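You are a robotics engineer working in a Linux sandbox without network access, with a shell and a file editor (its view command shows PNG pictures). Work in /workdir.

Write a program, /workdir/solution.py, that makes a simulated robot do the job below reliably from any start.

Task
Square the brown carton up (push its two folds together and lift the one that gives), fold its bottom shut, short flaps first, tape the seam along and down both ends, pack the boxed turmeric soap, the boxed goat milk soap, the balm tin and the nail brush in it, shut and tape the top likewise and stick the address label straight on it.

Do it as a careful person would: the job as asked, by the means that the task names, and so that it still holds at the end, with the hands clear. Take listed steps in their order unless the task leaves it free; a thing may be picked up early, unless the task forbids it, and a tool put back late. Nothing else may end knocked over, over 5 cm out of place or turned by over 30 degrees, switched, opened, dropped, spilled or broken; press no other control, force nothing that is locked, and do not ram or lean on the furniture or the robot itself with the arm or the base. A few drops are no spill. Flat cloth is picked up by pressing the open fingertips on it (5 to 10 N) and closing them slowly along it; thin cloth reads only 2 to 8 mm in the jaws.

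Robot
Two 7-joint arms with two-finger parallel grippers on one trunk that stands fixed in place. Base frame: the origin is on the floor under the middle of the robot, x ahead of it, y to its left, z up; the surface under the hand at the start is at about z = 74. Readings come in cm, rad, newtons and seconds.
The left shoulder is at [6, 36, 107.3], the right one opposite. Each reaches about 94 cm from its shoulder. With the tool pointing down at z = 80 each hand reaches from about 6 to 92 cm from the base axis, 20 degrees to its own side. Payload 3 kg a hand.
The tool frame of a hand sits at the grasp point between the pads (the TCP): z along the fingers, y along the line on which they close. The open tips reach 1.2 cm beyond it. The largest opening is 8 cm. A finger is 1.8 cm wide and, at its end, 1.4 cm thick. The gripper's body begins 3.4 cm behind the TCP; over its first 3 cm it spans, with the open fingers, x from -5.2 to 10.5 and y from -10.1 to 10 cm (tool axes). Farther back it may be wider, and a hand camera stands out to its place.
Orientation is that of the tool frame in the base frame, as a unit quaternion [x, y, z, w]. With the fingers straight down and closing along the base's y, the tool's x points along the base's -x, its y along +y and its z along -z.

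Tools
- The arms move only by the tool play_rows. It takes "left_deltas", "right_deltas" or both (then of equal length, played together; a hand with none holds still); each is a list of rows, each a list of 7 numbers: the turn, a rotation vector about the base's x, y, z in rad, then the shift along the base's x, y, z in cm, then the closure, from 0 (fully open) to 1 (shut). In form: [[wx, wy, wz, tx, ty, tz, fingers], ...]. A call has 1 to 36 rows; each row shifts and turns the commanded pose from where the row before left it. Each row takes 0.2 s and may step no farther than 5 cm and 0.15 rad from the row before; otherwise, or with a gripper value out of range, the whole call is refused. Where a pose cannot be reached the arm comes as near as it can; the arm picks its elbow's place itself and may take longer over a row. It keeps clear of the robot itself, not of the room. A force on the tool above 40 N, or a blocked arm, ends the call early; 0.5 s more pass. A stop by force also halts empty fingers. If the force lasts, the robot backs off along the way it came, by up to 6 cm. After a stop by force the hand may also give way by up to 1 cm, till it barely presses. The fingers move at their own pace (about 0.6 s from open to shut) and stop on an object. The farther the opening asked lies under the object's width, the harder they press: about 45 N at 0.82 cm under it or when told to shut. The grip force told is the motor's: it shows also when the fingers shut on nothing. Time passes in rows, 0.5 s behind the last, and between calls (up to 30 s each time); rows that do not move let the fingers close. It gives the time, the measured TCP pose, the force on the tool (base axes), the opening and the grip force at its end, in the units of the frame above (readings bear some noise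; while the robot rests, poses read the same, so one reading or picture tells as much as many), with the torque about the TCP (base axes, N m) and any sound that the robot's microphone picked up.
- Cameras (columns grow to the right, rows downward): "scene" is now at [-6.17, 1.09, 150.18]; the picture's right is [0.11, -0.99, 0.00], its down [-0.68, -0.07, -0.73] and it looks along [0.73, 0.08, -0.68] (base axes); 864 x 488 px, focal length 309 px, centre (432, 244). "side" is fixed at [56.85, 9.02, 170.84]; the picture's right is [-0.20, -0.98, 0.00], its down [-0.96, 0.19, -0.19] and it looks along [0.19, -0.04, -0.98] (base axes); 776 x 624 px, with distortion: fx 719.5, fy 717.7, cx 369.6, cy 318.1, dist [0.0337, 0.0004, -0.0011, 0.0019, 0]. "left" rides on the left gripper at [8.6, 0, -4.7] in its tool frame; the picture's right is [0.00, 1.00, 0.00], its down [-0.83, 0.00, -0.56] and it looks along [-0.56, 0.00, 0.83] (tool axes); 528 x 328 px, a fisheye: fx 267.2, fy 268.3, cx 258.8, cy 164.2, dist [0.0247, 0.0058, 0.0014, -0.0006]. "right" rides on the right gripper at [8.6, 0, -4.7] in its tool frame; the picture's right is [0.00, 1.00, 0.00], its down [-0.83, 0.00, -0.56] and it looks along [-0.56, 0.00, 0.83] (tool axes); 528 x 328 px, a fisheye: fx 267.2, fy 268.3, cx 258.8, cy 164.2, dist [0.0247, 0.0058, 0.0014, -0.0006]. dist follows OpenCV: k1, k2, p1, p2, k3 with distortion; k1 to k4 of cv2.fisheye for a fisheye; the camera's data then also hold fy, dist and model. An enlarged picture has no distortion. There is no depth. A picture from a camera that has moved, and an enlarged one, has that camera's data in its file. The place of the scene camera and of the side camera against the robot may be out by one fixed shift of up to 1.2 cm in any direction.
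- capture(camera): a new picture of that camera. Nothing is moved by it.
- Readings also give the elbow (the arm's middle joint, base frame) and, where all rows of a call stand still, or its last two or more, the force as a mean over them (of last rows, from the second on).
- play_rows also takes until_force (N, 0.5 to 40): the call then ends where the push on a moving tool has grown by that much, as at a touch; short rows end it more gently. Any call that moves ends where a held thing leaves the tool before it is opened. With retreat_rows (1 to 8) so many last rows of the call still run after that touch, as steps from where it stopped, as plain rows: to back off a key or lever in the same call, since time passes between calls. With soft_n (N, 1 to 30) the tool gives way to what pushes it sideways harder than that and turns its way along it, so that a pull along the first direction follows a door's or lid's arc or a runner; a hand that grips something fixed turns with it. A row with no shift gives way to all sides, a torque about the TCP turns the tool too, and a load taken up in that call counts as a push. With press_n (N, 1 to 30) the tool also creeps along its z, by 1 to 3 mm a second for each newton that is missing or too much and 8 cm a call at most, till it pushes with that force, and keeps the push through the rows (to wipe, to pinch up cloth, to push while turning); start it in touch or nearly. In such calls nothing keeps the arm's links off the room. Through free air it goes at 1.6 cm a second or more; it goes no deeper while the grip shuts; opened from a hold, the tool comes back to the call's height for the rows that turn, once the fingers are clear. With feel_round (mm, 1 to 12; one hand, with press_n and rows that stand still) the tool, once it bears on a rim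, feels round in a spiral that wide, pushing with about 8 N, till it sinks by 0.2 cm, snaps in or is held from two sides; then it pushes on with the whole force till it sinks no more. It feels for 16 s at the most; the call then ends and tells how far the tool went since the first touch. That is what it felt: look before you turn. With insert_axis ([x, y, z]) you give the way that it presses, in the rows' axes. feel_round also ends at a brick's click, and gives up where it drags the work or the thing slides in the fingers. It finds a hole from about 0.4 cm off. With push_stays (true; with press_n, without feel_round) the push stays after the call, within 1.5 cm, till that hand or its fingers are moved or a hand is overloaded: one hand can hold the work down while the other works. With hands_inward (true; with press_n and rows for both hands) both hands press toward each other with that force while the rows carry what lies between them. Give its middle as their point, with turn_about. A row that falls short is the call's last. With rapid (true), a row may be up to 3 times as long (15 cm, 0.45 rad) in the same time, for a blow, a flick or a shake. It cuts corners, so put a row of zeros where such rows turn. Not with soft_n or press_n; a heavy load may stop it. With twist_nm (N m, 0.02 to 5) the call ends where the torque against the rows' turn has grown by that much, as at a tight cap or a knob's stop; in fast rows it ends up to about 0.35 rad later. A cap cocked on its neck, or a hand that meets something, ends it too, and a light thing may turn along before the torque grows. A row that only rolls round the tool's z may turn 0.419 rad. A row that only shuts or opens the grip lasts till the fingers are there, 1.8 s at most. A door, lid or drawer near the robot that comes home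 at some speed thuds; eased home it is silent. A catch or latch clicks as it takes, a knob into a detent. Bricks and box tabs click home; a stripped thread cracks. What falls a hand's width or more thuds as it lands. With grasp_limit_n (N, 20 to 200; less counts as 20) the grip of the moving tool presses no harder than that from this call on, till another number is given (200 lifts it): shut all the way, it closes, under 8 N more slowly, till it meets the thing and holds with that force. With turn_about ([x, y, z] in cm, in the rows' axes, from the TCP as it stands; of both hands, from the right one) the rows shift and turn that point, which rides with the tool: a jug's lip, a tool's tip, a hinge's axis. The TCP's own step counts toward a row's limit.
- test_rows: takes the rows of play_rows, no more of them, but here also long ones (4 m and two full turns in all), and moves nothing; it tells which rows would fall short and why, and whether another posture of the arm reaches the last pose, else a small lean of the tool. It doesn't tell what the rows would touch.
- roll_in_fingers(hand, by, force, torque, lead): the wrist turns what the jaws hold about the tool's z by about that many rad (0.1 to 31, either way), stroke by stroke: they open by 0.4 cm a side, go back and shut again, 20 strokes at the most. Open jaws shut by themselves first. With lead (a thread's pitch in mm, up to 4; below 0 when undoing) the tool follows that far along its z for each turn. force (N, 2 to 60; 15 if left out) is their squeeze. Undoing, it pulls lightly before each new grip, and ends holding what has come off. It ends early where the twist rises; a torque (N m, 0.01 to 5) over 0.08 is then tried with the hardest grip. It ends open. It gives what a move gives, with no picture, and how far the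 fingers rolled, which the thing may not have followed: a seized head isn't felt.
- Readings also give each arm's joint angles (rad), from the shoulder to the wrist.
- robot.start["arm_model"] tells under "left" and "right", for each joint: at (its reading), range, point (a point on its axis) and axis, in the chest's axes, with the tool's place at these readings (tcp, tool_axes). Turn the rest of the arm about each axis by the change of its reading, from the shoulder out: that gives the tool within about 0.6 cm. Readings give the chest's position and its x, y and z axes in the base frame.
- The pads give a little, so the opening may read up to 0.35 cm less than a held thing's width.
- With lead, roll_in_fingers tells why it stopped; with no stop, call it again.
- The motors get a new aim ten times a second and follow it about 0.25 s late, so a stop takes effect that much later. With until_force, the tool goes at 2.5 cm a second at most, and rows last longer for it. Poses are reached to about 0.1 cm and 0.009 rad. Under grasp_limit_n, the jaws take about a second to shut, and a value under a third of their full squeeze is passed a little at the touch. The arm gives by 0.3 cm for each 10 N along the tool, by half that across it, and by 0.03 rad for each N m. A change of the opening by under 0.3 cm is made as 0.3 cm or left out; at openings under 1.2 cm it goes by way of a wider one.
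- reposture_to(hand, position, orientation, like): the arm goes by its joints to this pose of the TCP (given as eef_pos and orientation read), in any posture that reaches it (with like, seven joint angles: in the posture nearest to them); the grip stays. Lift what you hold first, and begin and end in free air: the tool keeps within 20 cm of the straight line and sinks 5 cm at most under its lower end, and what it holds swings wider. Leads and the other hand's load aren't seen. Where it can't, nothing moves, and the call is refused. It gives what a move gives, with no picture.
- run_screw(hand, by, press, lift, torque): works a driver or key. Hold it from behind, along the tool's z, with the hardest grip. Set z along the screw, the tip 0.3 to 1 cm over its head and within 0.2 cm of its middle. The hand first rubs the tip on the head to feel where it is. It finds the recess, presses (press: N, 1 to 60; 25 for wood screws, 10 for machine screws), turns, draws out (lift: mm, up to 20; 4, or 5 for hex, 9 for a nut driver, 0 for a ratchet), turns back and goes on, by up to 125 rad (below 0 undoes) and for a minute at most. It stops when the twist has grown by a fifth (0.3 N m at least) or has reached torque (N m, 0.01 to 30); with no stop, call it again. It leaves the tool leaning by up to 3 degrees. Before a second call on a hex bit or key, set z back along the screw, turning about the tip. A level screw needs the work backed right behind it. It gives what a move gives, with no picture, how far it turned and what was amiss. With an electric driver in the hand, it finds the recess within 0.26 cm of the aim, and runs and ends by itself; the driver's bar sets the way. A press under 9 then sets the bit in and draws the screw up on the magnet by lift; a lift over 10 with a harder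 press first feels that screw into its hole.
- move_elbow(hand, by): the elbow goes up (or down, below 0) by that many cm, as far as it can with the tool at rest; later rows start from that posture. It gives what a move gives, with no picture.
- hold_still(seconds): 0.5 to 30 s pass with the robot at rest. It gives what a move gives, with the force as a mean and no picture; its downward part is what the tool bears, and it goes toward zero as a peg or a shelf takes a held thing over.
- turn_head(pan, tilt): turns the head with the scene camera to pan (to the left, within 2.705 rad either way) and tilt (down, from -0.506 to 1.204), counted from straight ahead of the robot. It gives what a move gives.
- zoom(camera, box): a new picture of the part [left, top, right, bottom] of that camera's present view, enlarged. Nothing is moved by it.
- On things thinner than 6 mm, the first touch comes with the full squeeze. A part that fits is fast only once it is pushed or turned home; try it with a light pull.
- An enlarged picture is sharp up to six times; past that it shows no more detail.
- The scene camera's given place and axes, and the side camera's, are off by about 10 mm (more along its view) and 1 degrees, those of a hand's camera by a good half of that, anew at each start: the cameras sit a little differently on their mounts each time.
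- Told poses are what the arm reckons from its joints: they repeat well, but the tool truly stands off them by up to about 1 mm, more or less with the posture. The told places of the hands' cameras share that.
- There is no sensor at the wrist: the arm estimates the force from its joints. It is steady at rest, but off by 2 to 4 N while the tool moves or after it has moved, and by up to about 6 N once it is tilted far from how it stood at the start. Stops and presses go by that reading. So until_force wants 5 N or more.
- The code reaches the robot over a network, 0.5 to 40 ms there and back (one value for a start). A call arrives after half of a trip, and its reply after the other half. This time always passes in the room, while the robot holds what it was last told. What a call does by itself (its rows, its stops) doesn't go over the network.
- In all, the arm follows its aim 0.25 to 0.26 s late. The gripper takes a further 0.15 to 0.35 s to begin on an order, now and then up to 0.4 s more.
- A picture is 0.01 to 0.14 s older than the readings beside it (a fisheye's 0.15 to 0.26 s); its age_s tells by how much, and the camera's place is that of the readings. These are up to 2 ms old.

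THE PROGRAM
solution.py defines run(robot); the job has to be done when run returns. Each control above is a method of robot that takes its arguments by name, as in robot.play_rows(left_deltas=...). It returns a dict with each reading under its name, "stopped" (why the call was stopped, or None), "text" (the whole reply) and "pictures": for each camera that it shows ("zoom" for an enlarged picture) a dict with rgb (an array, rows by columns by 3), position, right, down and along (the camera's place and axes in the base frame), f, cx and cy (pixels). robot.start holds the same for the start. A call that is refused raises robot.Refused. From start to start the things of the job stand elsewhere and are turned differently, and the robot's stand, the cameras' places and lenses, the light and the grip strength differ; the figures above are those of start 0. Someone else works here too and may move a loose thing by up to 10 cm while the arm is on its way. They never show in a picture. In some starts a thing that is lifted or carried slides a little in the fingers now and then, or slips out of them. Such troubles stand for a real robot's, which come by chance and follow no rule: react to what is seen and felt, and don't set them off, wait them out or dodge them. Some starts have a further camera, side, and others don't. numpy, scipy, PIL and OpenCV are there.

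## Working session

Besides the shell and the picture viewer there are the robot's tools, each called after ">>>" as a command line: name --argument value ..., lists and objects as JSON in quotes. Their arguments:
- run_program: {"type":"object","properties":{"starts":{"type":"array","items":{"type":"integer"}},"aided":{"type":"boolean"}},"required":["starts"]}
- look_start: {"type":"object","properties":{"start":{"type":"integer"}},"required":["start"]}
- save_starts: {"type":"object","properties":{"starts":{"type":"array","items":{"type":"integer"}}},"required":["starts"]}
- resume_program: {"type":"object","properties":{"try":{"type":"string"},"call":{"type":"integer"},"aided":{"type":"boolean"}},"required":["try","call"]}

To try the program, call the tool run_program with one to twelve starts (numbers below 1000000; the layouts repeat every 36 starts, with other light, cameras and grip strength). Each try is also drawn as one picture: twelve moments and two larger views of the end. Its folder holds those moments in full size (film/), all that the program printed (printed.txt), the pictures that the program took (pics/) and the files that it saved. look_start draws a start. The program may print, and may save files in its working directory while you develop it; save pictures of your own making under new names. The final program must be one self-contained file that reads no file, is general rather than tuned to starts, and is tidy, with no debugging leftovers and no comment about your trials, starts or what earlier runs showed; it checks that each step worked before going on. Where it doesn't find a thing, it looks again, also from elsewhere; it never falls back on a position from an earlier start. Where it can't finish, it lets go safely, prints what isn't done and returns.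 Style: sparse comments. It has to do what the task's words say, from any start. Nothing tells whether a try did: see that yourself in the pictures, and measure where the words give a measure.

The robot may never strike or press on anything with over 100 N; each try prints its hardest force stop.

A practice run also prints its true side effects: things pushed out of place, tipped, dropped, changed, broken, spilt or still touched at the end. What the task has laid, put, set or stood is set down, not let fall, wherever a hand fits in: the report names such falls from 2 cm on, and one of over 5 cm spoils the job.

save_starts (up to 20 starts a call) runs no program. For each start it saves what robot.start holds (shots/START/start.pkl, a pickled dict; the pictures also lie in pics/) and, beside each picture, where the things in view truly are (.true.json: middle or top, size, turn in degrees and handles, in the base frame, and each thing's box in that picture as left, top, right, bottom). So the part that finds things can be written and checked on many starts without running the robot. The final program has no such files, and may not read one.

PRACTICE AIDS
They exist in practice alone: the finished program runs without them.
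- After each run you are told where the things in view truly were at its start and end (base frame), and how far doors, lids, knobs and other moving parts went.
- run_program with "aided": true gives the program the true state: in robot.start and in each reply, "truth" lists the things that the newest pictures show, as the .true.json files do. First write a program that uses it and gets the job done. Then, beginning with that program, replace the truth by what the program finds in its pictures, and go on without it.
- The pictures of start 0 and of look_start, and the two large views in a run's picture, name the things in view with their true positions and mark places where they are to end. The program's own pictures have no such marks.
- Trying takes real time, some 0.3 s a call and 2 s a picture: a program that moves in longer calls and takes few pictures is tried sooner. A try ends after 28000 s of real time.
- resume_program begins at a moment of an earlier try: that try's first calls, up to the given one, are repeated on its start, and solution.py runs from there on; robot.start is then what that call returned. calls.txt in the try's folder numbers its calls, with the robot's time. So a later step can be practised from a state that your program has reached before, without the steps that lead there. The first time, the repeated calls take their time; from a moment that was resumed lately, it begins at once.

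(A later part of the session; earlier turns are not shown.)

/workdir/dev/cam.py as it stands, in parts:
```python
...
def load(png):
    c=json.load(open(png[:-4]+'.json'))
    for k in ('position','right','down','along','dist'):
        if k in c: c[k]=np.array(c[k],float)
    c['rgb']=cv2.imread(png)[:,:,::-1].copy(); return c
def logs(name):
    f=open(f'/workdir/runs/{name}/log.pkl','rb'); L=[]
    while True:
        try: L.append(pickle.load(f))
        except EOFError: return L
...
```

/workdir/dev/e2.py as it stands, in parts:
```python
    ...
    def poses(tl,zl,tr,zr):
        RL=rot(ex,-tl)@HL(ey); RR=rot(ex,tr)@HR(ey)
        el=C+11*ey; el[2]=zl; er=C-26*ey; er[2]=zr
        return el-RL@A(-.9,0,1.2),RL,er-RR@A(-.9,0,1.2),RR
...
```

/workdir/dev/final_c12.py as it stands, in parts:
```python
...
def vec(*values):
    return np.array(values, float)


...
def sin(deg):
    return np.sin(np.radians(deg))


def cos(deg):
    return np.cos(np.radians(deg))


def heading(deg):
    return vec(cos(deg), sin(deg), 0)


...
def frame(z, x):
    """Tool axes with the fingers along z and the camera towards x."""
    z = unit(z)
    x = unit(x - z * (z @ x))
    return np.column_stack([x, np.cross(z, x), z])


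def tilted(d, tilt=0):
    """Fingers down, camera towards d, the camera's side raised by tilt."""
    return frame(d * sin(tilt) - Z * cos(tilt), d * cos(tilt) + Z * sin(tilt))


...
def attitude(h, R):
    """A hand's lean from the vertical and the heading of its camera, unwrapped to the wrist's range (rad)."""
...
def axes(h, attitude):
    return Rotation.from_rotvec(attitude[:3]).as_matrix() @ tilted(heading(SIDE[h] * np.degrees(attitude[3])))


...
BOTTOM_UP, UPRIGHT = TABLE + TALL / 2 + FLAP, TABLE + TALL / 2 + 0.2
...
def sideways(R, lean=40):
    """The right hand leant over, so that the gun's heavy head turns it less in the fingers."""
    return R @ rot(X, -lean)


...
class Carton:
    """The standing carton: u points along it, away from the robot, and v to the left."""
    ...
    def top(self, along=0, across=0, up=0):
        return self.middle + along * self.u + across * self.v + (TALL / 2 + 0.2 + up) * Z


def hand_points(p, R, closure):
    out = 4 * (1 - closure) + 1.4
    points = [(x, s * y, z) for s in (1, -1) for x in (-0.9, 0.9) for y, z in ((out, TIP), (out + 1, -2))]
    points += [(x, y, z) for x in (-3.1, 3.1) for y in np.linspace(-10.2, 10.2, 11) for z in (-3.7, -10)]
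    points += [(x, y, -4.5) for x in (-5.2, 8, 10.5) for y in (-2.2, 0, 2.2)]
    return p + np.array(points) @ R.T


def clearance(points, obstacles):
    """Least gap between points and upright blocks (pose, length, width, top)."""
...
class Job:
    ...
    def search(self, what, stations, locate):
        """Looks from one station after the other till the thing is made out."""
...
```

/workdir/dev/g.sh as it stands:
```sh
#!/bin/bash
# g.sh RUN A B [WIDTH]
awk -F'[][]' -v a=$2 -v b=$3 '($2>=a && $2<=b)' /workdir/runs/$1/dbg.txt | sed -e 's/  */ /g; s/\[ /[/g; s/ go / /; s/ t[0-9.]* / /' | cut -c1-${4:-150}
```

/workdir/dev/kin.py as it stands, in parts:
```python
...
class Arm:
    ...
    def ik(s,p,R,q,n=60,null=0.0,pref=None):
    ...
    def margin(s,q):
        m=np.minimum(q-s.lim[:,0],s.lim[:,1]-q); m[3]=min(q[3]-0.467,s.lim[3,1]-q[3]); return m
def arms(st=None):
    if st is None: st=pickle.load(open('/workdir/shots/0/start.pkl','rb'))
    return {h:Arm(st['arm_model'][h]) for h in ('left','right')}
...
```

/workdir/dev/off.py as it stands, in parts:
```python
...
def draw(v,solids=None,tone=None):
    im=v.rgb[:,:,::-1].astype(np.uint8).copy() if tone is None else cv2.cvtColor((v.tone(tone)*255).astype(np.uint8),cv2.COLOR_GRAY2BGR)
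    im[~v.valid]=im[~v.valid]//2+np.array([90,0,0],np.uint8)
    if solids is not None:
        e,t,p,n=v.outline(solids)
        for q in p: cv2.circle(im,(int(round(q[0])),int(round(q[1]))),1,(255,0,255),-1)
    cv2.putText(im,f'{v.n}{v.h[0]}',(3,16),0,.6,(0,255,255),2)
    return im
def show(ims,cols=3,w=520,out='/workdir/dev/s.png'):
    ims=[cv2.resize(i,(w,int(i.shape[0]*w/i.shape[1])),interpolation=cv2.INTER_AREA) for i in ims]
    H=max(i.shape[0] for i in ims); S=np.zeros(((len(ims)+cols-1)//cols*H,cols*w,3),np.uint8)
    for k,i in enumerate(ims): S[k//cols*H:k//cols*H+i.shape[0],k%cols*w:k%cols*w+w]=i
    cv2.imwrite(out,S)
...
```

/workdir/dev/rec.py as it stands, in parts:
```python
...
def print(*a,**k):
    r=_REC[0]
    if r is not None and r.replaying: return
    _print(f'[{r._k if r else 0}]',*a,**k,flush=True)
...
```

```bash
cd /workdir; cat dev/kin.py | head -60; ls start0/pics; python3 - <<'E'
import json,glob
for f in sorted(glob.glob('/workdir/shots/*/pics/*scene*.true.json'))[:1]+sorted(glob.glob('/workdir/shots/*/*scene*.true.json'))[:1]:
    d=json.load(open(f)); print(f)
    for t in (d if isinstance(d,list) else d.get('things',d)):
        if 'flap' not in t['name'] and 'wall' not in t['name']: print({k:v for k,v in t.items() if k!='box'})
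E
ls shots | tr '\n' ' '; grep -E "gun" runs/072_start47/dbg.txt | grep SEE | tail -4 | cut -c1-220; ls runs/091_start143
```

```text
import numpy as np, pickle
from scipy.spatial.transform import Rotation as Rot
def rv2m(v):
    t=np.sqrt(v@v)
    if t<1e-12: return np.eye(3)
    k=v/t; K=np.array([[0,-k[2],k[1]],[k[2],0,-k[0]],[-k[1],k[0],0]])
    return np.eye(3)+np.sin(t)*K+(1-np.cos(t))*K@K
def m2rv(R):
    v=np.array([R[2,1]-R[1,2],R[0,2]-R[2,0],R[1,0]-R[0,1]])/2; s=np.sqrt(v@v); c=(np.trace(R)-1)/2
    if s<1e-6: return v if c>0 else Rot.from_matrix(R).as_rotvec()
    return v/s*np.arctan2(s,c)
class Arm:
    def __init__(s,m,chest=(0,0,107.3)):
        s.at=np.array(m['at']); s.lim=np.array(m['range']); s.pt=np.array(m['point'])+chest
        s.ax=np.array(m['axis']); s.ax/=np.linalg.norm(s.ax,axis=1)[:,None]
        s.tcp=np.array(m['tcp'])+chest; s.R0=Rot.from_matrix(np.array(m['tool_axes']).T).as_matrix()
    def fk(s,q):
        R=np.eye(3); t=np.zeros(3); P=np.zeros((7,3)); Ax=np.zeros((7,3))
        for i in range(7):
            P[i]=R@s.pt[i]+t; Ax[i]=R@s.ax[i]
            Q=rv2m(s.ax[i]*(q[i]-s.at[i])); t=R@(s.pt[i]-Q@s.pt[i])+t; R=R@Q
        return R@s.tcp+t,R@s.R0,P,Ax
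    def ik(s,p,R,q,n=60,null=0.0,pref=None):
        q=np.array(q,float); mid=s.lim.mean(1); half=(s.lim[:,1]-s.lim[:,0])/2
        for it in range(n):
            t,Q,P,Ax=s.fk(q)
            e=np.r_[(p-t)/30,m2rv(R@Q.T)]
            J=np.vstack([np.cross(Ax,t-P).T/30,Ax.T])
            en=np.linalg.norm(e)
            if en<3e-4 and (null==0 or it>n*0.6): break
            Ji=J.T@np.linalg.inv(J@J.T+(1e-3+0.02*min(en,1)**2)*np.eye(6))
            dq=Ji@e
            if null and it<n*0.6:
                u=(q-mid)/half; g=-u**5*2 if pref is None else pref-q
                dq+=null*(g-Ji@(J@g))
            dq*=min(1,0.4/max(np.abs(dq).max(),1e-9))
            q=np.clip(q+dq,s.lim[:,0],s.lim[:,1])
        t,Q,P,Ax=s.fk(q)
        return q,np.linalg.norm(p-t)+30*np.linalg.norm(m2rv(R@Q.T))
    def margin(s,q):
        m=np.minimum(q-s.lim[:,0],s.lim[:,1]-q); m[3]=min(q[3]-0.467,s.lim[3,1]-q[3]); return m
def arms(st=None):
    if st is None: st=pickle.load(open('/workdir/shots/0/start.pkl','rb'))
    return {h:Arm(st['arm_model'][h]) for h in ('left','right')}
def follow(arm,q,poses,null=0.15,step=6):
    """walks poses [(p,R)], gives list of (q,err)"""
    out=[]; p0,R0=arm.fk(q)[:2]
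    for p,R in [x[:2] for x in poses]:
        rv=m2rv(R@R0.T); n=int(max(np.linalg.norm(p-p0)/step,np.linalg.norm(rv)/0.25))+1; worst=0; mm=9
        for k in range(1,n+1):
            q,e=arm.ik(p0+(p-p0)*k/n,rv2m(rv*k/n)@R0,q,n=20,null=null); worst=max(worst,e); mm=min(mm,arm.margin(q).min())
        out.append((q,worst,mm)); p0,R0=p,R
    return out
def report(arm,q,poses,tag=''):
    o=follow(arm,q,poses)
    for i,(q,e,m) in enumerate(o):
        P=arm.fk(q)[2]; print(tag,i,q.round(2),'err %.1f marg %.2f'%(e,m),'elb',P[3].round(0),'wr',P[5].round(0))
    return o[-1][0]
000_left.json
000_left.png
000_right.json
000_right.png
000_scene.json
000_scene.png
000_side.json
000_side.png
/workdir/shots/0/pics/000_scene.true.json
{'name': 'boxed turmeric soap', 'centre': [63.1, 23.0, 75.8], 'size': [8.0, 5.6, 2.6], 'yaw': -92.0, 'tilt': 0, 'foot_top_z': [74.5, 77.1]}
{'name': 'brown carton inside', 'top': [70.5, 0.4, 81.8], 'size': [20.8, 13.8], 'yaw': -102.0}
{'name': 'boxed goat milk soap', 'centre': [64.0, 35.0, 75.8], 'size': [8.0, 5.6, 2.6], 'yaw': -87.0, 'tilt': 0, 'foot_top_z': [74.5, 77.1]}
{'name': 'balm tin', 'centre': [73.1, 21.8, 75.8], 'size': [5.4, 5.4, 2.6], 'yaw': -94.0, 'tilt': 0, 'foot_top_z': [74.5, 77.1]}
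{'name': 'nail brush', 'centre': [74.4, 33.7, 75.9], 'size': [9.2, 3.6, 2.9], 'yaw': -100.0, 'tilt': 0, 'foot_top_z': [74.5, 77.4]}
{'name': 'address label', 'centre': [84.7, 22.2, 81.5], 'size': [7.6, 11.4, 0.0], 'yaw': -94.0, 'tilt': 0, 'foot_top_z': [81.4, 81.6]}
{'name': 'goods mat', 'centre': [68.8, 28.6, 74.2], 'size': [24.0, 19.0, 0.5], 'yaw': -94.0, 'tilt': 0, 'foot_top_z': [74.0, 74.5]}
{'name': 'red tape gun', 'centre': [73.5, -39.4, 77.4], 'size': [30.7, 12.5, 5.8], 'yaw': 19.0, 'tilt': 0, 'foot_top_z': [74.5, 80.3], 'handles': [[65.2, -44.0, 77.4]]}
0 1 10 11 12 13 14 15 16 17 18 19 2 20 21 22 23 24 25 26 27 28 29 3 30 31 32 33 34 35 4 5 6 7 8 9 [201] SEE take_gun:1025 gun [ 51.43 -11.9  -90.  ] 0.00 | TRUE 
[213] SEE take_gun:1025 gun [ 51.43 -48.65 -90.  ] 0.00 | TRUE 
[216] SEE take_gun:1025 gun [ 89.22  -8.57 -88.01] 0.18 | TRUE 
[219] SEE take_gun:1025 gun [ 51.43 -11.15 -90.  ] 0.00 | TRUE 
calls.txt
dbg.txt
film
film.png
log.pkl
pics
printed.txt
solution.py
```

View /workdir/runs/072_start47/film.png

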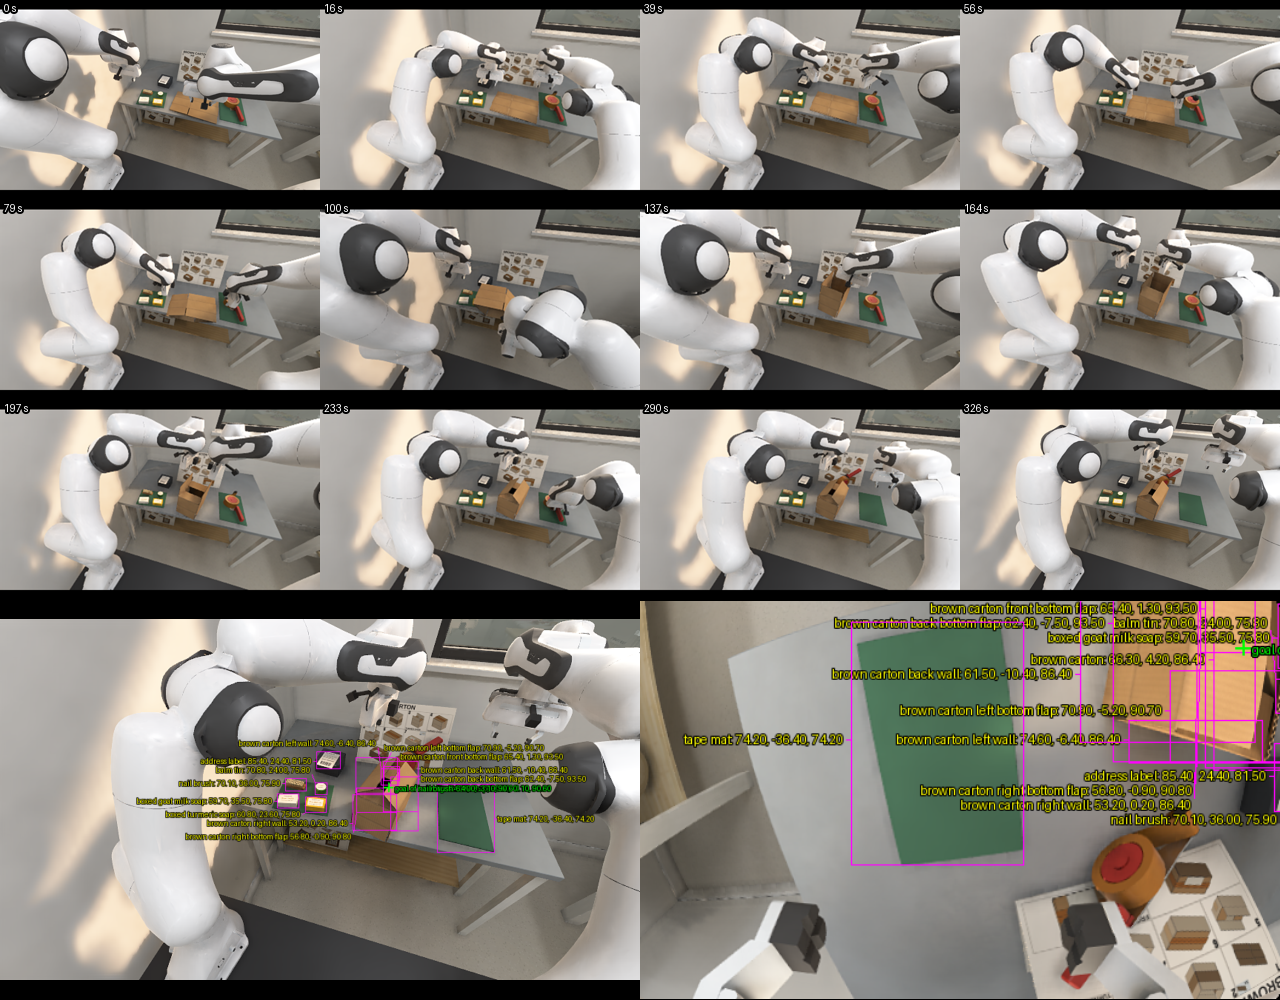

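```bash
cd /workdir; python3 - <<'E'
import sys; sys.path.insert(0,'dev'); import cam
for s in (143,145,151):
    L=cam.logs(f'091_start{s}')
    print(s,[(i,r['right_width'],r['right_gripper_force']) for i,(n,k,r) in enumerate(L[1:],1) if isinstance(r,dict) and 'right_width' in r and 156<i<192 and n=='play_rows'][::3])
E
for f in runs/08[5-9]*/dbg.txt runs/091*/dbg.txt; do echo -n "$(basename $(dirname $f)) "; grep -E "go roll:" $f | sed -e 's/.* w\([0-9.]*\) .*/\1/' | head -16 | tr '\n' ' '; echo; done | grep -v "[0-9] $" | head -0;  for f in runs/08[56]*/dbg.txt runs/091*/dbg.txt; do echo -n "$(basename $(dirname $f) | cut -c10-) "; grep -E "go roll:" $f | sed -e 's/.* w\([0-9.]*\) .*/\1/' | head -16 | awk '{printf "%d ", ($1-2.2)*100+0.5}'; echo; done; dev/g.sh 091_start145 350 385 150 | grep -v meet_wall
```

```text
143 [(157, 2.21, 26.4), (162, 2.21, 25.7), (167, 2.21, 26.6), (170, 2.21, 26.5), (173, 2.21, 26.1), (176, 2.21, 25.9), (179, 2.21, 26.0), (182, 2.21, 26.0), (185, 2.21, 25.4), (188, 2.21, 25.6), (191, 2.21, 25.9)]
145 [(157, 2.2, 19.5), (162, 2.2, 19.7), (167, 2.2, 19.9), (170, 2.2, 19.9), (173, 2.2, 20.2), (176, 2.23, 19.6), (179, 2.24, 20.2), (182, 2.23, 19.9), (185, 2.25, 19.8), (188, 2.41, 20.2), (191, 2.2, 19.9)]
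151 [(159, 2.2, 30.7), (164, 2.2, 30.7), (167, 2.2, 31.5), (170, 2.2, 31.1), (173, 2.2, 31.0), (176, 2.23, 30.9), (179, 2.2, 31.1), (182, 2.2, 31.1), (185, 2.2, 31.0), (188, 2.2, 31.4), (191, 2.2, 31.1)]
121 0 0 0 0 0 0 0 0 0 0 0 0 0 0 0 0 
122 0 0 0 0 0 0 0 0 0 0 0 0 0 0 0 0 
123 0 0 0 0 0 0 0 0 0 0 0 0 0 0 0 0 
124 1 1 1 1 1 1 1 -1 1 1 1 1 1 1 1 1 
125 1 1 1 1 1 1 1 -1 1 1 1 1 1 1 1 1 
126 1 1 1 1 1 1 1 -1 1 1 1 1 1 1 1 1 
127 -1 -1 -1 -1 -1 -1 -1 -1 -1 -1 -1 -1 -1 -1 -1 -1 
128 1 1 1 1 1 1 1 1 1 1 1 1 1 1 1 0 
129 0 0 0 0 0 0 0 -1 0 0 0 0 0 0 0 0 
52 0 0 0 0 0 0 0 0 0 0 0 0 0 0 0 0 
56 0 0 0 0 0 0 0 0 
69 0 0 0 0 0 0 0 0 0 0 0 0 0 0 0 0 
130 0 0 0 0 0 0 0 0 0 0 0 0 0 0 0 0 
131 -1 -1 -1 -1 -1 -1 -1 -1 -1 -1 -1 -1 -1 -1 -1 -1 
132 1 1 1 1 1 1 1 1 1 1 1 1 1 1 1 1 
133 0 0 0 0 0 0 0 0 0 0 0 0 0 0 0 0 
134 0 0 0 0 0 0 0 0 0 0 0 0 0 0 0 0 
135 1 1 1 1 1 1 1 1 1 1 1 1 1 1 1 1 
136 0 0 0 0 0 0 0 0 0 0 0 0 0 0 0 0 
137 0 0 0 0 0 0 0 0 0 0 0 0 0 0 0 0 
138 0 0 0 0 0 0 0 0 0 0 0 0 0 0 0 0 
139 0 0 0 0 0 0 0 0 0 0 0 0 0 0 0 0 
140 0 0 0 0 0 0 0 0 0 0 0 0 0 0 0 0 
56 0 0 0 0 0 0 0 0 0 0 0 0 0 0 0 0 
143 1 1 1 1 1 1 1 1 
145 21 21 21 0 0 0 0 0 0 1 1 21 
151 0 0 0 0 0 0 0 -1 
[350] roll:1161 r [71.58 -5.76 111.05] F[1 1 7] w2.2 M[0.4 0.4 -0.2] >> heard: rip
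[351] lay_strip:1191 l [60.53 -2.28 94.87] F[3 0 0] w7.96 e20
[352] lay_strip:1192 l [63.26 6.23 96.86] F[3 2 -1] w3.96 e31
[353] lay_strip:1192 l [64.56 7.96 96.83] F[3 1 1] w3.96 e34
[354] lay_strip:1192 l [64.94 2.44 94.33] F[3 2 0] w3.96 e32
[355] lay_strip:1193 l [65.02 2.43 92.87] F[-1 2 17] w3.99 e32
[356] roll:1161 r [70.72 -5.52 111.04] F[0 0 8] w2.2 M[0.1 0.2 -0.1] >> heard: rip
[357] roll:1161 r [66.09 -4.07 111.14] F[1 0 9] w2.2 M[-0.1 0.4 -0. ] >> heard: rip
[358] roll:1161 r [60.41 -2.39 111.12] F[1 -1 10] w2.2 M[0. 0.2 -0. ] >> heard: rip
[359] roll:1161 r [54.23 -0.44 110.68] F[1 0 6] w2.21 M[0.1 0. -0.1] >> heard: rip, rip
[360] roll:1161 r [48.87 1.1 110.03] F[0 1 4] w2.21 M[-0. -0. 0.] >> heard: rip
[361] lay_strip:1196 r [36.95 4.75 102.16] F[0 0 -3] w2.2 M[-0.1 0.6 0.1] >> heard: rip
[365] tape_wall:1155 r [38.14 4.42 101.74] F[-3 1 -3] w2.29 M[0.1 1. -0.1]
[366] tape_wall:1155 r [38.54 4.28 101.84] F[-3 1 -4] w2.35 M[0.3 1. -0. ]
[367] tape_wall:1155 r [38.93 4.16 101.7 ] F[-4 1 -3] w2.42 M[0.2 1. -0.1]
[368] tape_wall:1155 r [38.24 4.43 100.54] F[-1 1 -4] w2.42 M[0.1 0.6 -0.3]
[369] tape_wall:1155 r [38.61 4.25 100.49] F[-1 1 -3] w2.42 M[0. 0.6 -0.1]
[370] tape_wall:1155 r [38.94 4.19 100.47] F[-4 2 -3] w2.42 M[0. 1. -0.1]
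[371] tape_wall:1155 r [38.19 4.42 98.55] F[-1 1 -3] w2.42 M[0.1 0.6 -0.1]
[372] tape_wall:1155 r [38.57 4.33 98.59] F[-1 0 -4] w2.42 M[0.2 0.8 -0.1]
[373] tape_wall:1155 r [38.94 4.19 98.6 ] F[-2 1 -3] w2.42 M[0.2 0.9 -0.1]
[374] lay_strip:1200 r [41.25 3.57 101.6 ] F[-1 0 -4] w2.42 M[0.2 0.6 -0.2]
[375] lay_strip:1200 r [42.46 3.15 102.53] F[-1 0 -5] w2.42 M[0.3 0.6 -0.1]
[376] lay_strip:1200 r [43.56 2.83 103.15] F[-2 -1 -4] w2.42 M[0. 0.5 -0.2]
[377] lay_strip:1200 r [44.37 2.55 103.58] F[-1 1 -4] w2.42 M[0.2 0.6 -0. ]
[378] lay_strip:1200 r [45.15 2.32 103.87] F[-2 0 -5] w2.42 M[0.1 0.5 -0.2]
[379] lay_strip:1200 r [46.07 2.07 104.29] F[-2 0 -5] w2.41 M[0.1 0.6 -0.1]
[380] lay_strip:1203 r [42.32 3.22 104.31] F[0 -1 -5] w2.41 M[0.3 0.6 -0. ]
[381] lay_strip:1205 l [65.24 3.43 95.35] F[2 0 -1] w3.96 e33 r [42.92 -9.8 106.21] F[0 1 -4] w2.36 M[0.2 0.6 -0.1] >> heard: snap
[382] lay_strip:1205 l [64.99 13.01 102.87] F[3 0 -1] w3.96 e36 r [43.07 -11.67 106.44] F[-2 1 -5] w2.36 M[0.1 0.5 -0.3]
[383] lay_strip:1206 r [59.89 -35.91 99.82] F[-1 0 -2] w2.2 M[-0.2 0.4 -0.3]
[384] put_back:1089 r [70.97 -35.63 87.33] F[-2 -1 -3] w2.2
[385] put_back:1090 r [71. -35.59 79.37] F[-2 0 -2] w2.2
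```

```bash
cd /workdir; dev/g.sh 091_start145 328 350 120 | grep -v meet_wall | tail -13; dev/g.sh 091_start145 238 244 120; dev/g.sh 091_start145 444 449 120;echo 143; dev/g.sh 091_start143 167 206 120 | cut -d' ' -f1-30 | grep -v " l \["; for f in runs/08[56]*/dbg.txt; do grep -B5 -m1 "go roll:" $f | grep -E "heard: rip" | grep lay_strip | tail -1 | sed -e 's/  */ /g' | cut -d' ' -f5-20 | cut -c1-80; done | head -12
```

```text
[338] tape_wall:1155 r [81.28 -8.67 103.83] F[4 0 -3] w2.25 M[-0.1 -0.3 -0. ]
[339] tape_wall:1155 r [80.87 -8.62 103.86] F[3 0 -4] w2.3 M[-0.1 -0.2 -0.2]
[340] tape_wall:1155 r [81.64 -8.9 105.32] F[3 0 -3] w2.22 M[-0.1 0. -0.1]
[341] tape_wall:1155 r [81.26 -8.72 105.33] F[2 -2 -3] w2.25 M[-0.1 -0.1 -0.2] >> heard: rip
[342] tape_wall:1155 r [80.89 -8.63 105.31] F[3 -2 -4] w2.3 M[0.1 -0.2 -0.2]
[343] tape_wall:1155 r [81.64 -8.85 107.04] F[2 -1 -3] w2.22 M[-0.2 -0.1 -0.4]
[344] tape_wall:1155 r [81.25 -8.75 107. ] F[3 0 -4] w2.25 M[-0.2 -0.2 -0. ]
[345] tape_wall:1155 r [80.9 -8.66 106.98] F[3 -1 -4] w2.3 M[-0.1 -0.2 0.1] >> heard: rip
[346] lay_strip:1185 r [75.43 -6.89 111.05] F[0 -1 3] w2.2 M[0.4 0.5 0. ] >> heard: rip
[347] lay_strip:1187 r [75.47 -6.91 111.04] F[0 -2 9] w2.2 M[0.3 0.7 0. ]
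[348] roll:1161 r [74.01 -6.44 111.03] F[2 0 10] w2.2 M[0.1 0.3 0.1] >> heard: rip
[349] roll:1161 r [72.83 -6.09 111.04] F[1 0 6] w2.2 M[0.4 0.5 -0.1]
[350] roll:1161 r [71.58 -5.76 111.05] F[1 1 7] w2.2 M[0.4 0.4 -0.2] >> heard: rip
[238] tape_wall:1155 r [82.64 -9.22 107. ] F[2 0 -2] w2.29 M[-0.2 -0.1 -0.2]
[239] tape_wall:1155 r [82.29 -9.15 106.96] F[2 -2 -3] w2.33 M[0. -0.1 -0. ] >> heard: rip
[240] lay_strip:1185 r [76.97 -7.56 110.76] F[5 -2 -1] w2.29 M[0.1 -0.1 0.1] >> heard: rip
[241] lay_strip:1187 r [77.01 -7.6 110.6 ] F[5 -3 2] w2.29 M[-0.2 -0.3 0.2]
[242] lay_strip:1187 r [77.03 -7.56 110.6 ] F[4 -3 3] w2.29 M[-0.2 -0.2 0.1]
[243] lay_strip:1187 r [77. -7.62 110.55] F[5 -3 7] w2.29 M[-0. -0.2 0.2]
[244] roll:1161 r [76.01 -7.29 110.5 ] F[6 -2 5] w2.41 M[-0.2 -0.2 0.1]
[244] MISHAP the tape gun catches on the carton ['tape:1212', 'lay_strip:1190', 'roll:1163'] None
[444] tape_wall:1155 r [81.25 -8.64 107.03] F[3 0 -2] w2.27 M[-0.3 -0.1 -0.1]
[445] tape_wall:1155 r [80.84 -8.49 107.11] F[3 -1 -3] w2.32 M[-0.2 -0.2 -0.3]
[446] lay_strip:1185 r [75.56 -6.91 111.02] F[3 -2 3] w2.23 M[-0.1 -0.2 -0.2] >> heard: rip
[447] lay_strip:1187 r [75.51 -6.87 110.69] F[3 -1 1] w2.29 M[-0.3 -0.2 -0.2]
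[448] lay_strip:1187 r [75.5 -6.89 110.65] F[2 -1 5] w2.28 M[0. -0.1 -0.2]
[449] roll:1161 r [74.35 -6.53 110.62] F[4 0 3] w2.41 M[-0. -0.3 -0.1]
[449] MISHAP the tape gun catches on the carton ['tape:1212', 'lay_strip:1190', 'roll:1163'] None
143
[168] lay_strip:1181 r [86.53 -11.06 103.58] F[2 2 -3] w2.21 M[-0. 0.2 -0.2]
[169] meet_wall:1141 r [85.27 -10.65 103.63] F[2 1 -3] w2.21 M[0. 0.2 -0.2]
[170] meet_wall:1141 r [85.03 -10.57 103.67] F[1 1 -3] w2.21 M[0. 0.2 -0.2]
[171] meet_wall:1141 r [84.82 -10.5 103.6 ] F[1 1 -3] w2.21 M[0. 0.2 -0.1]
[172] meet_wall:1141 r [84.61 -10.39 103.62] F[0 1 -4] w2.21 M[0.1 0.1 -0.2]
[173] meet_wall:1141 r [84.31 -10.34 103.57] F[1 1 -3] w2.21 M[0.1 0.2 -0.2]
[174] meet_wall:1141 r [84.14 -10.32 103.6 ] F[3 1 -3] w2.21 M[-0.1 -0.3 -0.2]
[175] tape_wall:1155 r [83.8 -10.21 103.71] F[5 0 -3] w2.21 M[-0.2 -0.5 -0.3] >> heard: rip
[176] tape_wall:1155 r [83.81 -10.21 105.21] F[5 2 -4] w2.21 M[-0.1 -0.5 -0.4] >> heard: rip
[177] tape_wall:1155 r [83.76 -10.22 106.85] F[6 0 -3] w2.21 M[-0.2 -0.4 -0.2] >> heard: rip
[178] lay_strip:1185 r [77.73 -8.24 110.59] F[1 1 -3] w2.21 M[0. 0.3 -0.3]
[179] lay_strip:1187 r [77.73 -8.22 110.47] F[1 0 4] w2.21 M[-0.1 0.4 -0.1] >> heard: rip
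[180] roll:1161 r [76.22 -7.71 110.46] F[3 1 4] w2.21 M[0.2 0.1 -0.1]
[181] roll:1161 r [75.07 -7.33 110.47] F[2 1 5] w2.21 M[0.2 0.3 -0.1]
[182] roll:1161 r [73.85 -6.92 110.49] F[2 1 6] w2.21 M[0.3 0.2 -0.2] >> heard: rip
[189] roll:1161 r [72.92 -6.62 110.46] F[3 1 6] w2.21 M[0.2 0.1 -0.1] >> heard: rip
[190] roll:1161 r [68.32 -5.15 110.59] F[3 1 8] w2.21 M[0.2 -0.1 -0.2] >> heard: rip
[191] roll:1161 r [62.84 -3.39 110.57] F[2 0 6] w2.21 M[0.2 -0.2 -0.2] >> heard: rip, rip
[192] roll:1161 r [56.56 -1.38 110.18] F[2 -1 7] w2.21 M[0. -0.3 -0.1] >> heard: rip
[193] roll:1161 r [51.16 0.35 109.58] F[2 1 4] w2.21 M[0.1 -0.4 -0.2] >> heard: rip
[194] lay_strip:1196 r [39.52 4.04 101.68] F[2 1 -4] w2.21 M[0. 0.4 -0. ]
[195] meet_wall:1141 r [39.83 3.94 101.61] F[1 2 -3] w2.21 M[-0. 0.3 -0.2]
[196] meet_wall:1141 r [40.05 3.83 101.63] F[1 2 -3] w2.21 M[-0. 0.3 -0.2]
[197] meet_wall:1141 r [40.26 3.77 101.64] F[1 1 -3] w2.21 M[-0. 0.4 -0.2]
[198] meet_wall:1141 r [40.43 3.73 101.62] F[-2 2 -3] w2.21 M[0.1 0.6 -0.3]
[199] meet_wall:1141 r [40.63 3.66 101.58] F[-3 2 -3] w2.21 M[0.2 0.8 -0.2] >> heard: rip
[200] tape_wall:1155 r [40.98 3.56 100.33] F[-4 2 -3] w2.27 M[0.3 0.9 -0.1] >> heard: rip
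[201] tape_wall:1155 r [41. 3.55 98.39] F[-4 3 -2] w2.27 M[0.2 0.8 -0.2]
[202] tape_wall:1155 r [41.4 3.45 98.4 ] F[-4 4 -3] w2.33 M[0.3 0.9 -0.1] >> heard: rip
[203] lay_strip:1200 r [44.16 2.51 101.49] F[1 1 -4] w2.31 M[0.1 0.3 -0.1]
[204] lay_strip:1200 r [45.37 2.12 102.39] F[-1 1 -5] w2.31 M[0.2 0.4 -0.3] >> heard: snap
[205] lay_strip:1203 r [41.27 3.47 102.35] F[1 0 -4] w2.29 M[0.2 0.3 -0. ]
r [ 77.79 -8.04 110.39] F[-2 2 4] w2.2 M[-0. -0.2 -0.4] >> heard: rip
r [ 77.59 -8.06 110.68] F[ 3 3 -4] w2.2 M[-0.3 -0.2 0.5] >> heard: rip
r [ 77.77 -7.93 110.37] F[0 3 1] w2.2 M[ 0.3 0.4 -0.2] >> heard: rip
r [ 77.98 -7.98 110.34] F[1 0 2] w2.21 M[-0.2 0.1 -0.2] >> heard: rip
r [ 77.98 -8.36 110.32] F[ 0 0 -5] w2.21 M[0.2 0.2 0.3] >> heard: rip
r [ 77.37 -7.74 110.33] F[ 4 -1 4] w2.21 M[-0.5 0.8 0.4] >> heard: rip
r [ 77.77 -8.79 110.51] F[ 3 -3 -3] w2.18 M[-0. 0. 0.6] >> heard: rip
r [ 77.66 -7.82 110.34] F[ 2 1 -6] w2.21 M[ 0.5 -0.1 0.2] >> heard:
r [ 78.09 -8.24 110.44] F[ 2 2 -7] w2.2 M[0.2 0.2 0.4] >> heard: rip
r [ 77.59 -7.68 110.3 ] F[-2 -2 -2] w2.2 M[ 0.1 0.1 -0.6] >> heard:
r [ 77.68 -8.65 110.84] F[ 0 0 -3] w2.2 M[-0.1 0.2 0.1] >> heard: rip
r [ 78.42 -8.05 110.15] F[0 1 0] w2.2 M[-0.1 0.5 -0.4] >> heard: rip
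```

```bash
cd /workdir; python3 - <<'E'
import glob,re
seen=set()
for f in sorted(glob.glob('runs/0[789]*/dbg.txt'),reverse=True):
    s=f.split('start')[1].split('/')[0]
    far=[];near=[];n=0
    for l in open(f):
        m=re.search(r'go (tape_wall|meet_wall).* r \[ *([\d.]+).* w([\d.]+)',l)
        if m: (far if float(m[2])>60 else near).append(float(m[3]))
    if far and near and s not in seen:
        seen.add(s); print(s,'%d/%d'%(round(100*(max(far)-far[0])),round(100*(max(near)-far[0]))),end='; ')
print(len(seen))
E
ls runs/091_start145/pics | sed -n '150,400p' | grep png | tr '\n' ' '; dev/g.sh 091_start145 386 401 100
```

```text
151 3/1; 145 13/22; 143 0/12; 137 10/3; 56 4/23; 140 5/18; 139 3/9; 138 4/6; 136 3/7; 135 0/0; 134 2/1; 133 4/22; 132 8/1; 131 4/4; 130 4/0; 69 3/10; 52 3/10; 129 2/1; 128 1/6; 127 0/4; 126 5/0; 125 0/0; 124 7/0; 123 4/18; 122 11/2; 121 10/0; 117 2/25; 63 0/0; 73 0/2; 71 0/0; 70 0/0; 68 0/0; 67 0/1; 65 0/0; 64 0/0; 120 0/0; 112 0/0; 61 0/0; 58 0/0; 51 0/0; 81 0/0; 76 0/0; 60 0/0; 59 0/0; 55 0/0; 54 0/1; 53 0/0; 50 0/3; 49 0/0; 48 0/3; 46 0/0; 45 0/0; 43 0/2; 42 0/0; 41 0/0; 40 0/0; 26 0/0; 3 0/0; 21 0/4; 59
[386] put_back:1091 r [70.96 -35.66 77.57] F[1 1 -3] w2.2 >> stopped in row 4 (right hand): the forc
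[387] put_back:1094 r [70.99 -35.65 77.6 ] F[0 1 -1] w6.38
[388] put_back:1096 r [70.96 -35.61 95.96] F[0 0 0] w6.38
[389] tape:1216 l [58.01 9.97 101.96] F[3 1 2] w7.96 e33 r [72.49 -27.71 96.73] F[-1 -1 1] w7.97
[390] tape:1216 l [49.61 6.25 100.97] F[2 1 -1] w7.96 e31 r [74.41 -18.22 97.88] F[-1 -2 0] w7.97
[391] tape:1216 l [42.62 3.08 100.11] F[2 0 0] w7.96 e29 r [75.95 -10.35 98.75] F[-1 -2 0] w7.97
[395] circle_round:945 l [52.83 8.78 103.57] F[0 0 0] w7.96 e32 r [71.03 -15.43 102.95] F[-1 -1 0] w
[396] circle_round:945 l [58.57 11.93 105.42] F[2 0 0] w7.96 e33 r [68.39 -18.19 105.42] F[0 -1 -1] 
[397] find_box:732 l [65.98 5.3 107.38] F[2 1 0] w0.0 e31 r [60.99 -11.62 107.31] F[0 -2 0] w0.0
[400] SEE find_box:732 standing [63.55 -3.04 -16.56 90.52 92.97 94.76 81.06 80.38] 0.84 | TRUE mid [
[400] TAPED 0.0 True
[400] TAPED -11.3 False
[400] MISHAP the tape does not reach down both ends ['tape:1226'] None
[401] let_go:692 l [65.98 5.3 107.38] F[2 1 0] w3.2 e31
```

```bash
cd /workdir; cat > dev/t.py <<'E'
exec(open('/workdir/dev/off.py').read())
V,E,T=load('091_start145',lambda i:i in (3,6,393,394,399))
ims=[]
for v in V['left'][1:]+V['right'][1:]:
    ims.append(draw(v)[30:370,120:600])
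show(ims,3,480)
E
python3 dev/t.py
```

```text
(no output)
```

View /workdir/dev/s.png

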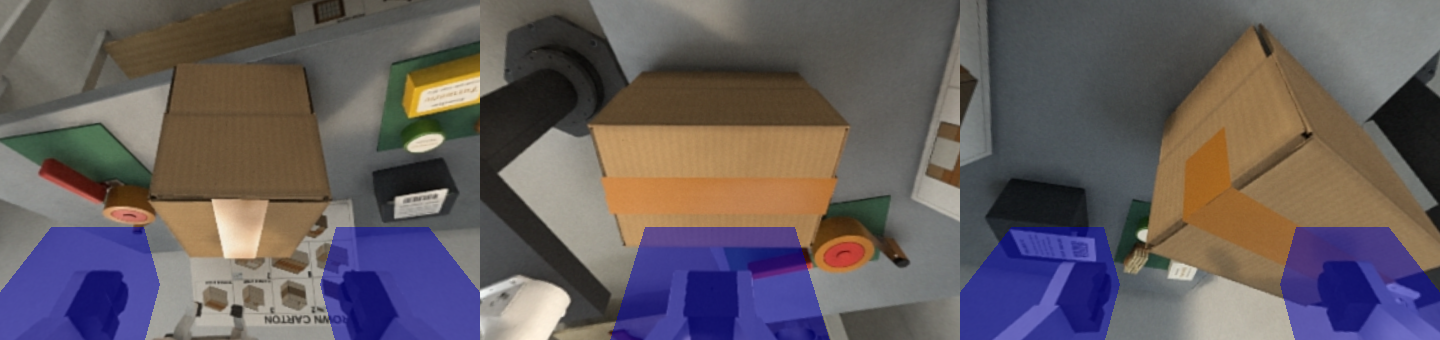

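```bash
cd /workdir; cat > dev/gpath.py <<'E'
import sys,glob; sys.path.insert(0,'/workdir/dev')
for f in sorted(glob.glob('/workdir/src/*.py')): exec(compile(open(f).read(),f,'exec'))
import kin
np.set_printoptions(precision=1, suppress=True, linewidth=170)
G=np.array([(-a,b,z) for a,b in [(18.95,-4.8),(18.95,-2),(12,-4.8)]+[(7.1+5*cos(t),2.7+5*sin(t)) for t in range(0,360,30)] for z in (-2.9,2.9)]+[(11.75,y,z) for y in (-1,1) for z in (-1.3,1.3)])
def walk(poses,box,q=None,tag=''):
    A=kin.arms()['right']; q=np.array([0.1,0.6,0,1.9,0,0.6,0.1]) if q is None else q
    q,_=A.ik(*poses[0][:2],q,n=200,null=.1)
    for k,((p0,R0),(p1,R1)) in enumerate(zip(poses,poses[1:])):
        a0,a1=attitude('right',R0),attitude('right',R1); lo=99; lh=99; cl=99; ch=99; e=0; mm=9
        for s in np.linspace(0,1,15):
            p=p0+s*(p1-p0); R=axes('right',a0+s*(a1-a0)); g=p+G@R.T; hp=hand_points(p,R,.7)
            ob=[(box.x,22.7,15.7,box.top()[2]+3)]
            lo=min(lo,g[:,2].min()); lh=min(lh,hp[:,2].min()); cl=min(cl,clearance(g,ob)); ch=min(ch,clearance(hp,ob))
            q,er=A.ik(p,R,q,n=25,null=.15); e=max(e,er); mm=min(mm,A.margin(q).min())
        print(tag,k,p1,'gun low %.1f hand low %.1f gun-box %.1f hand-box %.1f err %.1f marg %.2f'%(lo,lh,cl,ch,e,mm),np.round(q,1))
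if __name__=='__main__':
  for H in (BOTTOM_UP,UPRIGHT):
    box=Carton([65.6,-4.2,-18,90,0,0,0,0],H)
    def gun(along,up,slope,across=0):
        nose, face = box.u * cos(slope) - Z * sin(slope), box.u * sin(slope) + Z * cos(slope)
        return box.top(along, across, up) - 17.6 * nose + 3.45 * face, frame(box.v, -nose)
    low=78.5-box.top()[2]
    for gx,gy,yaw in ((70,-39,10),(68,-35,0),(73,-43,20)):
        walk([(vec(gx,gy,84.4),sideways(tilted(-heading(yaw)))),gun(15,low,55,-17),gun(15,low,90,-13),gun(15,low,90),gun(15,-4.3,102)],box,tag='in')
    for s in (28,14,4):
        walk([gun(-9.5,1.1,61),gun(-12.8,.6,45),gun(-13.3,-1,s),gun(-12.2,-4.2,s),gun(-12.2,-4.2,55),gun(-16,-4.2,55),gun(-12,-2,55,-16),(vec(70,-39,87.4),sideways(tilted(-heading(10))))],box,q=np.array([0,.3,.2,1.9,1.6,1.2,1]),tag='near%d'%s)
E
python3 dev/gpath.py
```

```text
Traceback (most recent call last):
  File "/workdir/dev/gpath.py", line 2, in <module>
    for f in sorted(glob.glob('/workdir/src/*.py')): exec(compile(open(f).read(),f,'exec'))
                                                          ~~~~~~~^^^^^^^^^^^^^^^^^^^^^^^^^
  File "/workdir/src/f_job.py", line 4
    def lift(self, h, pose, width, squeeze, way_up):
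IndentationError: unexpected indent
```

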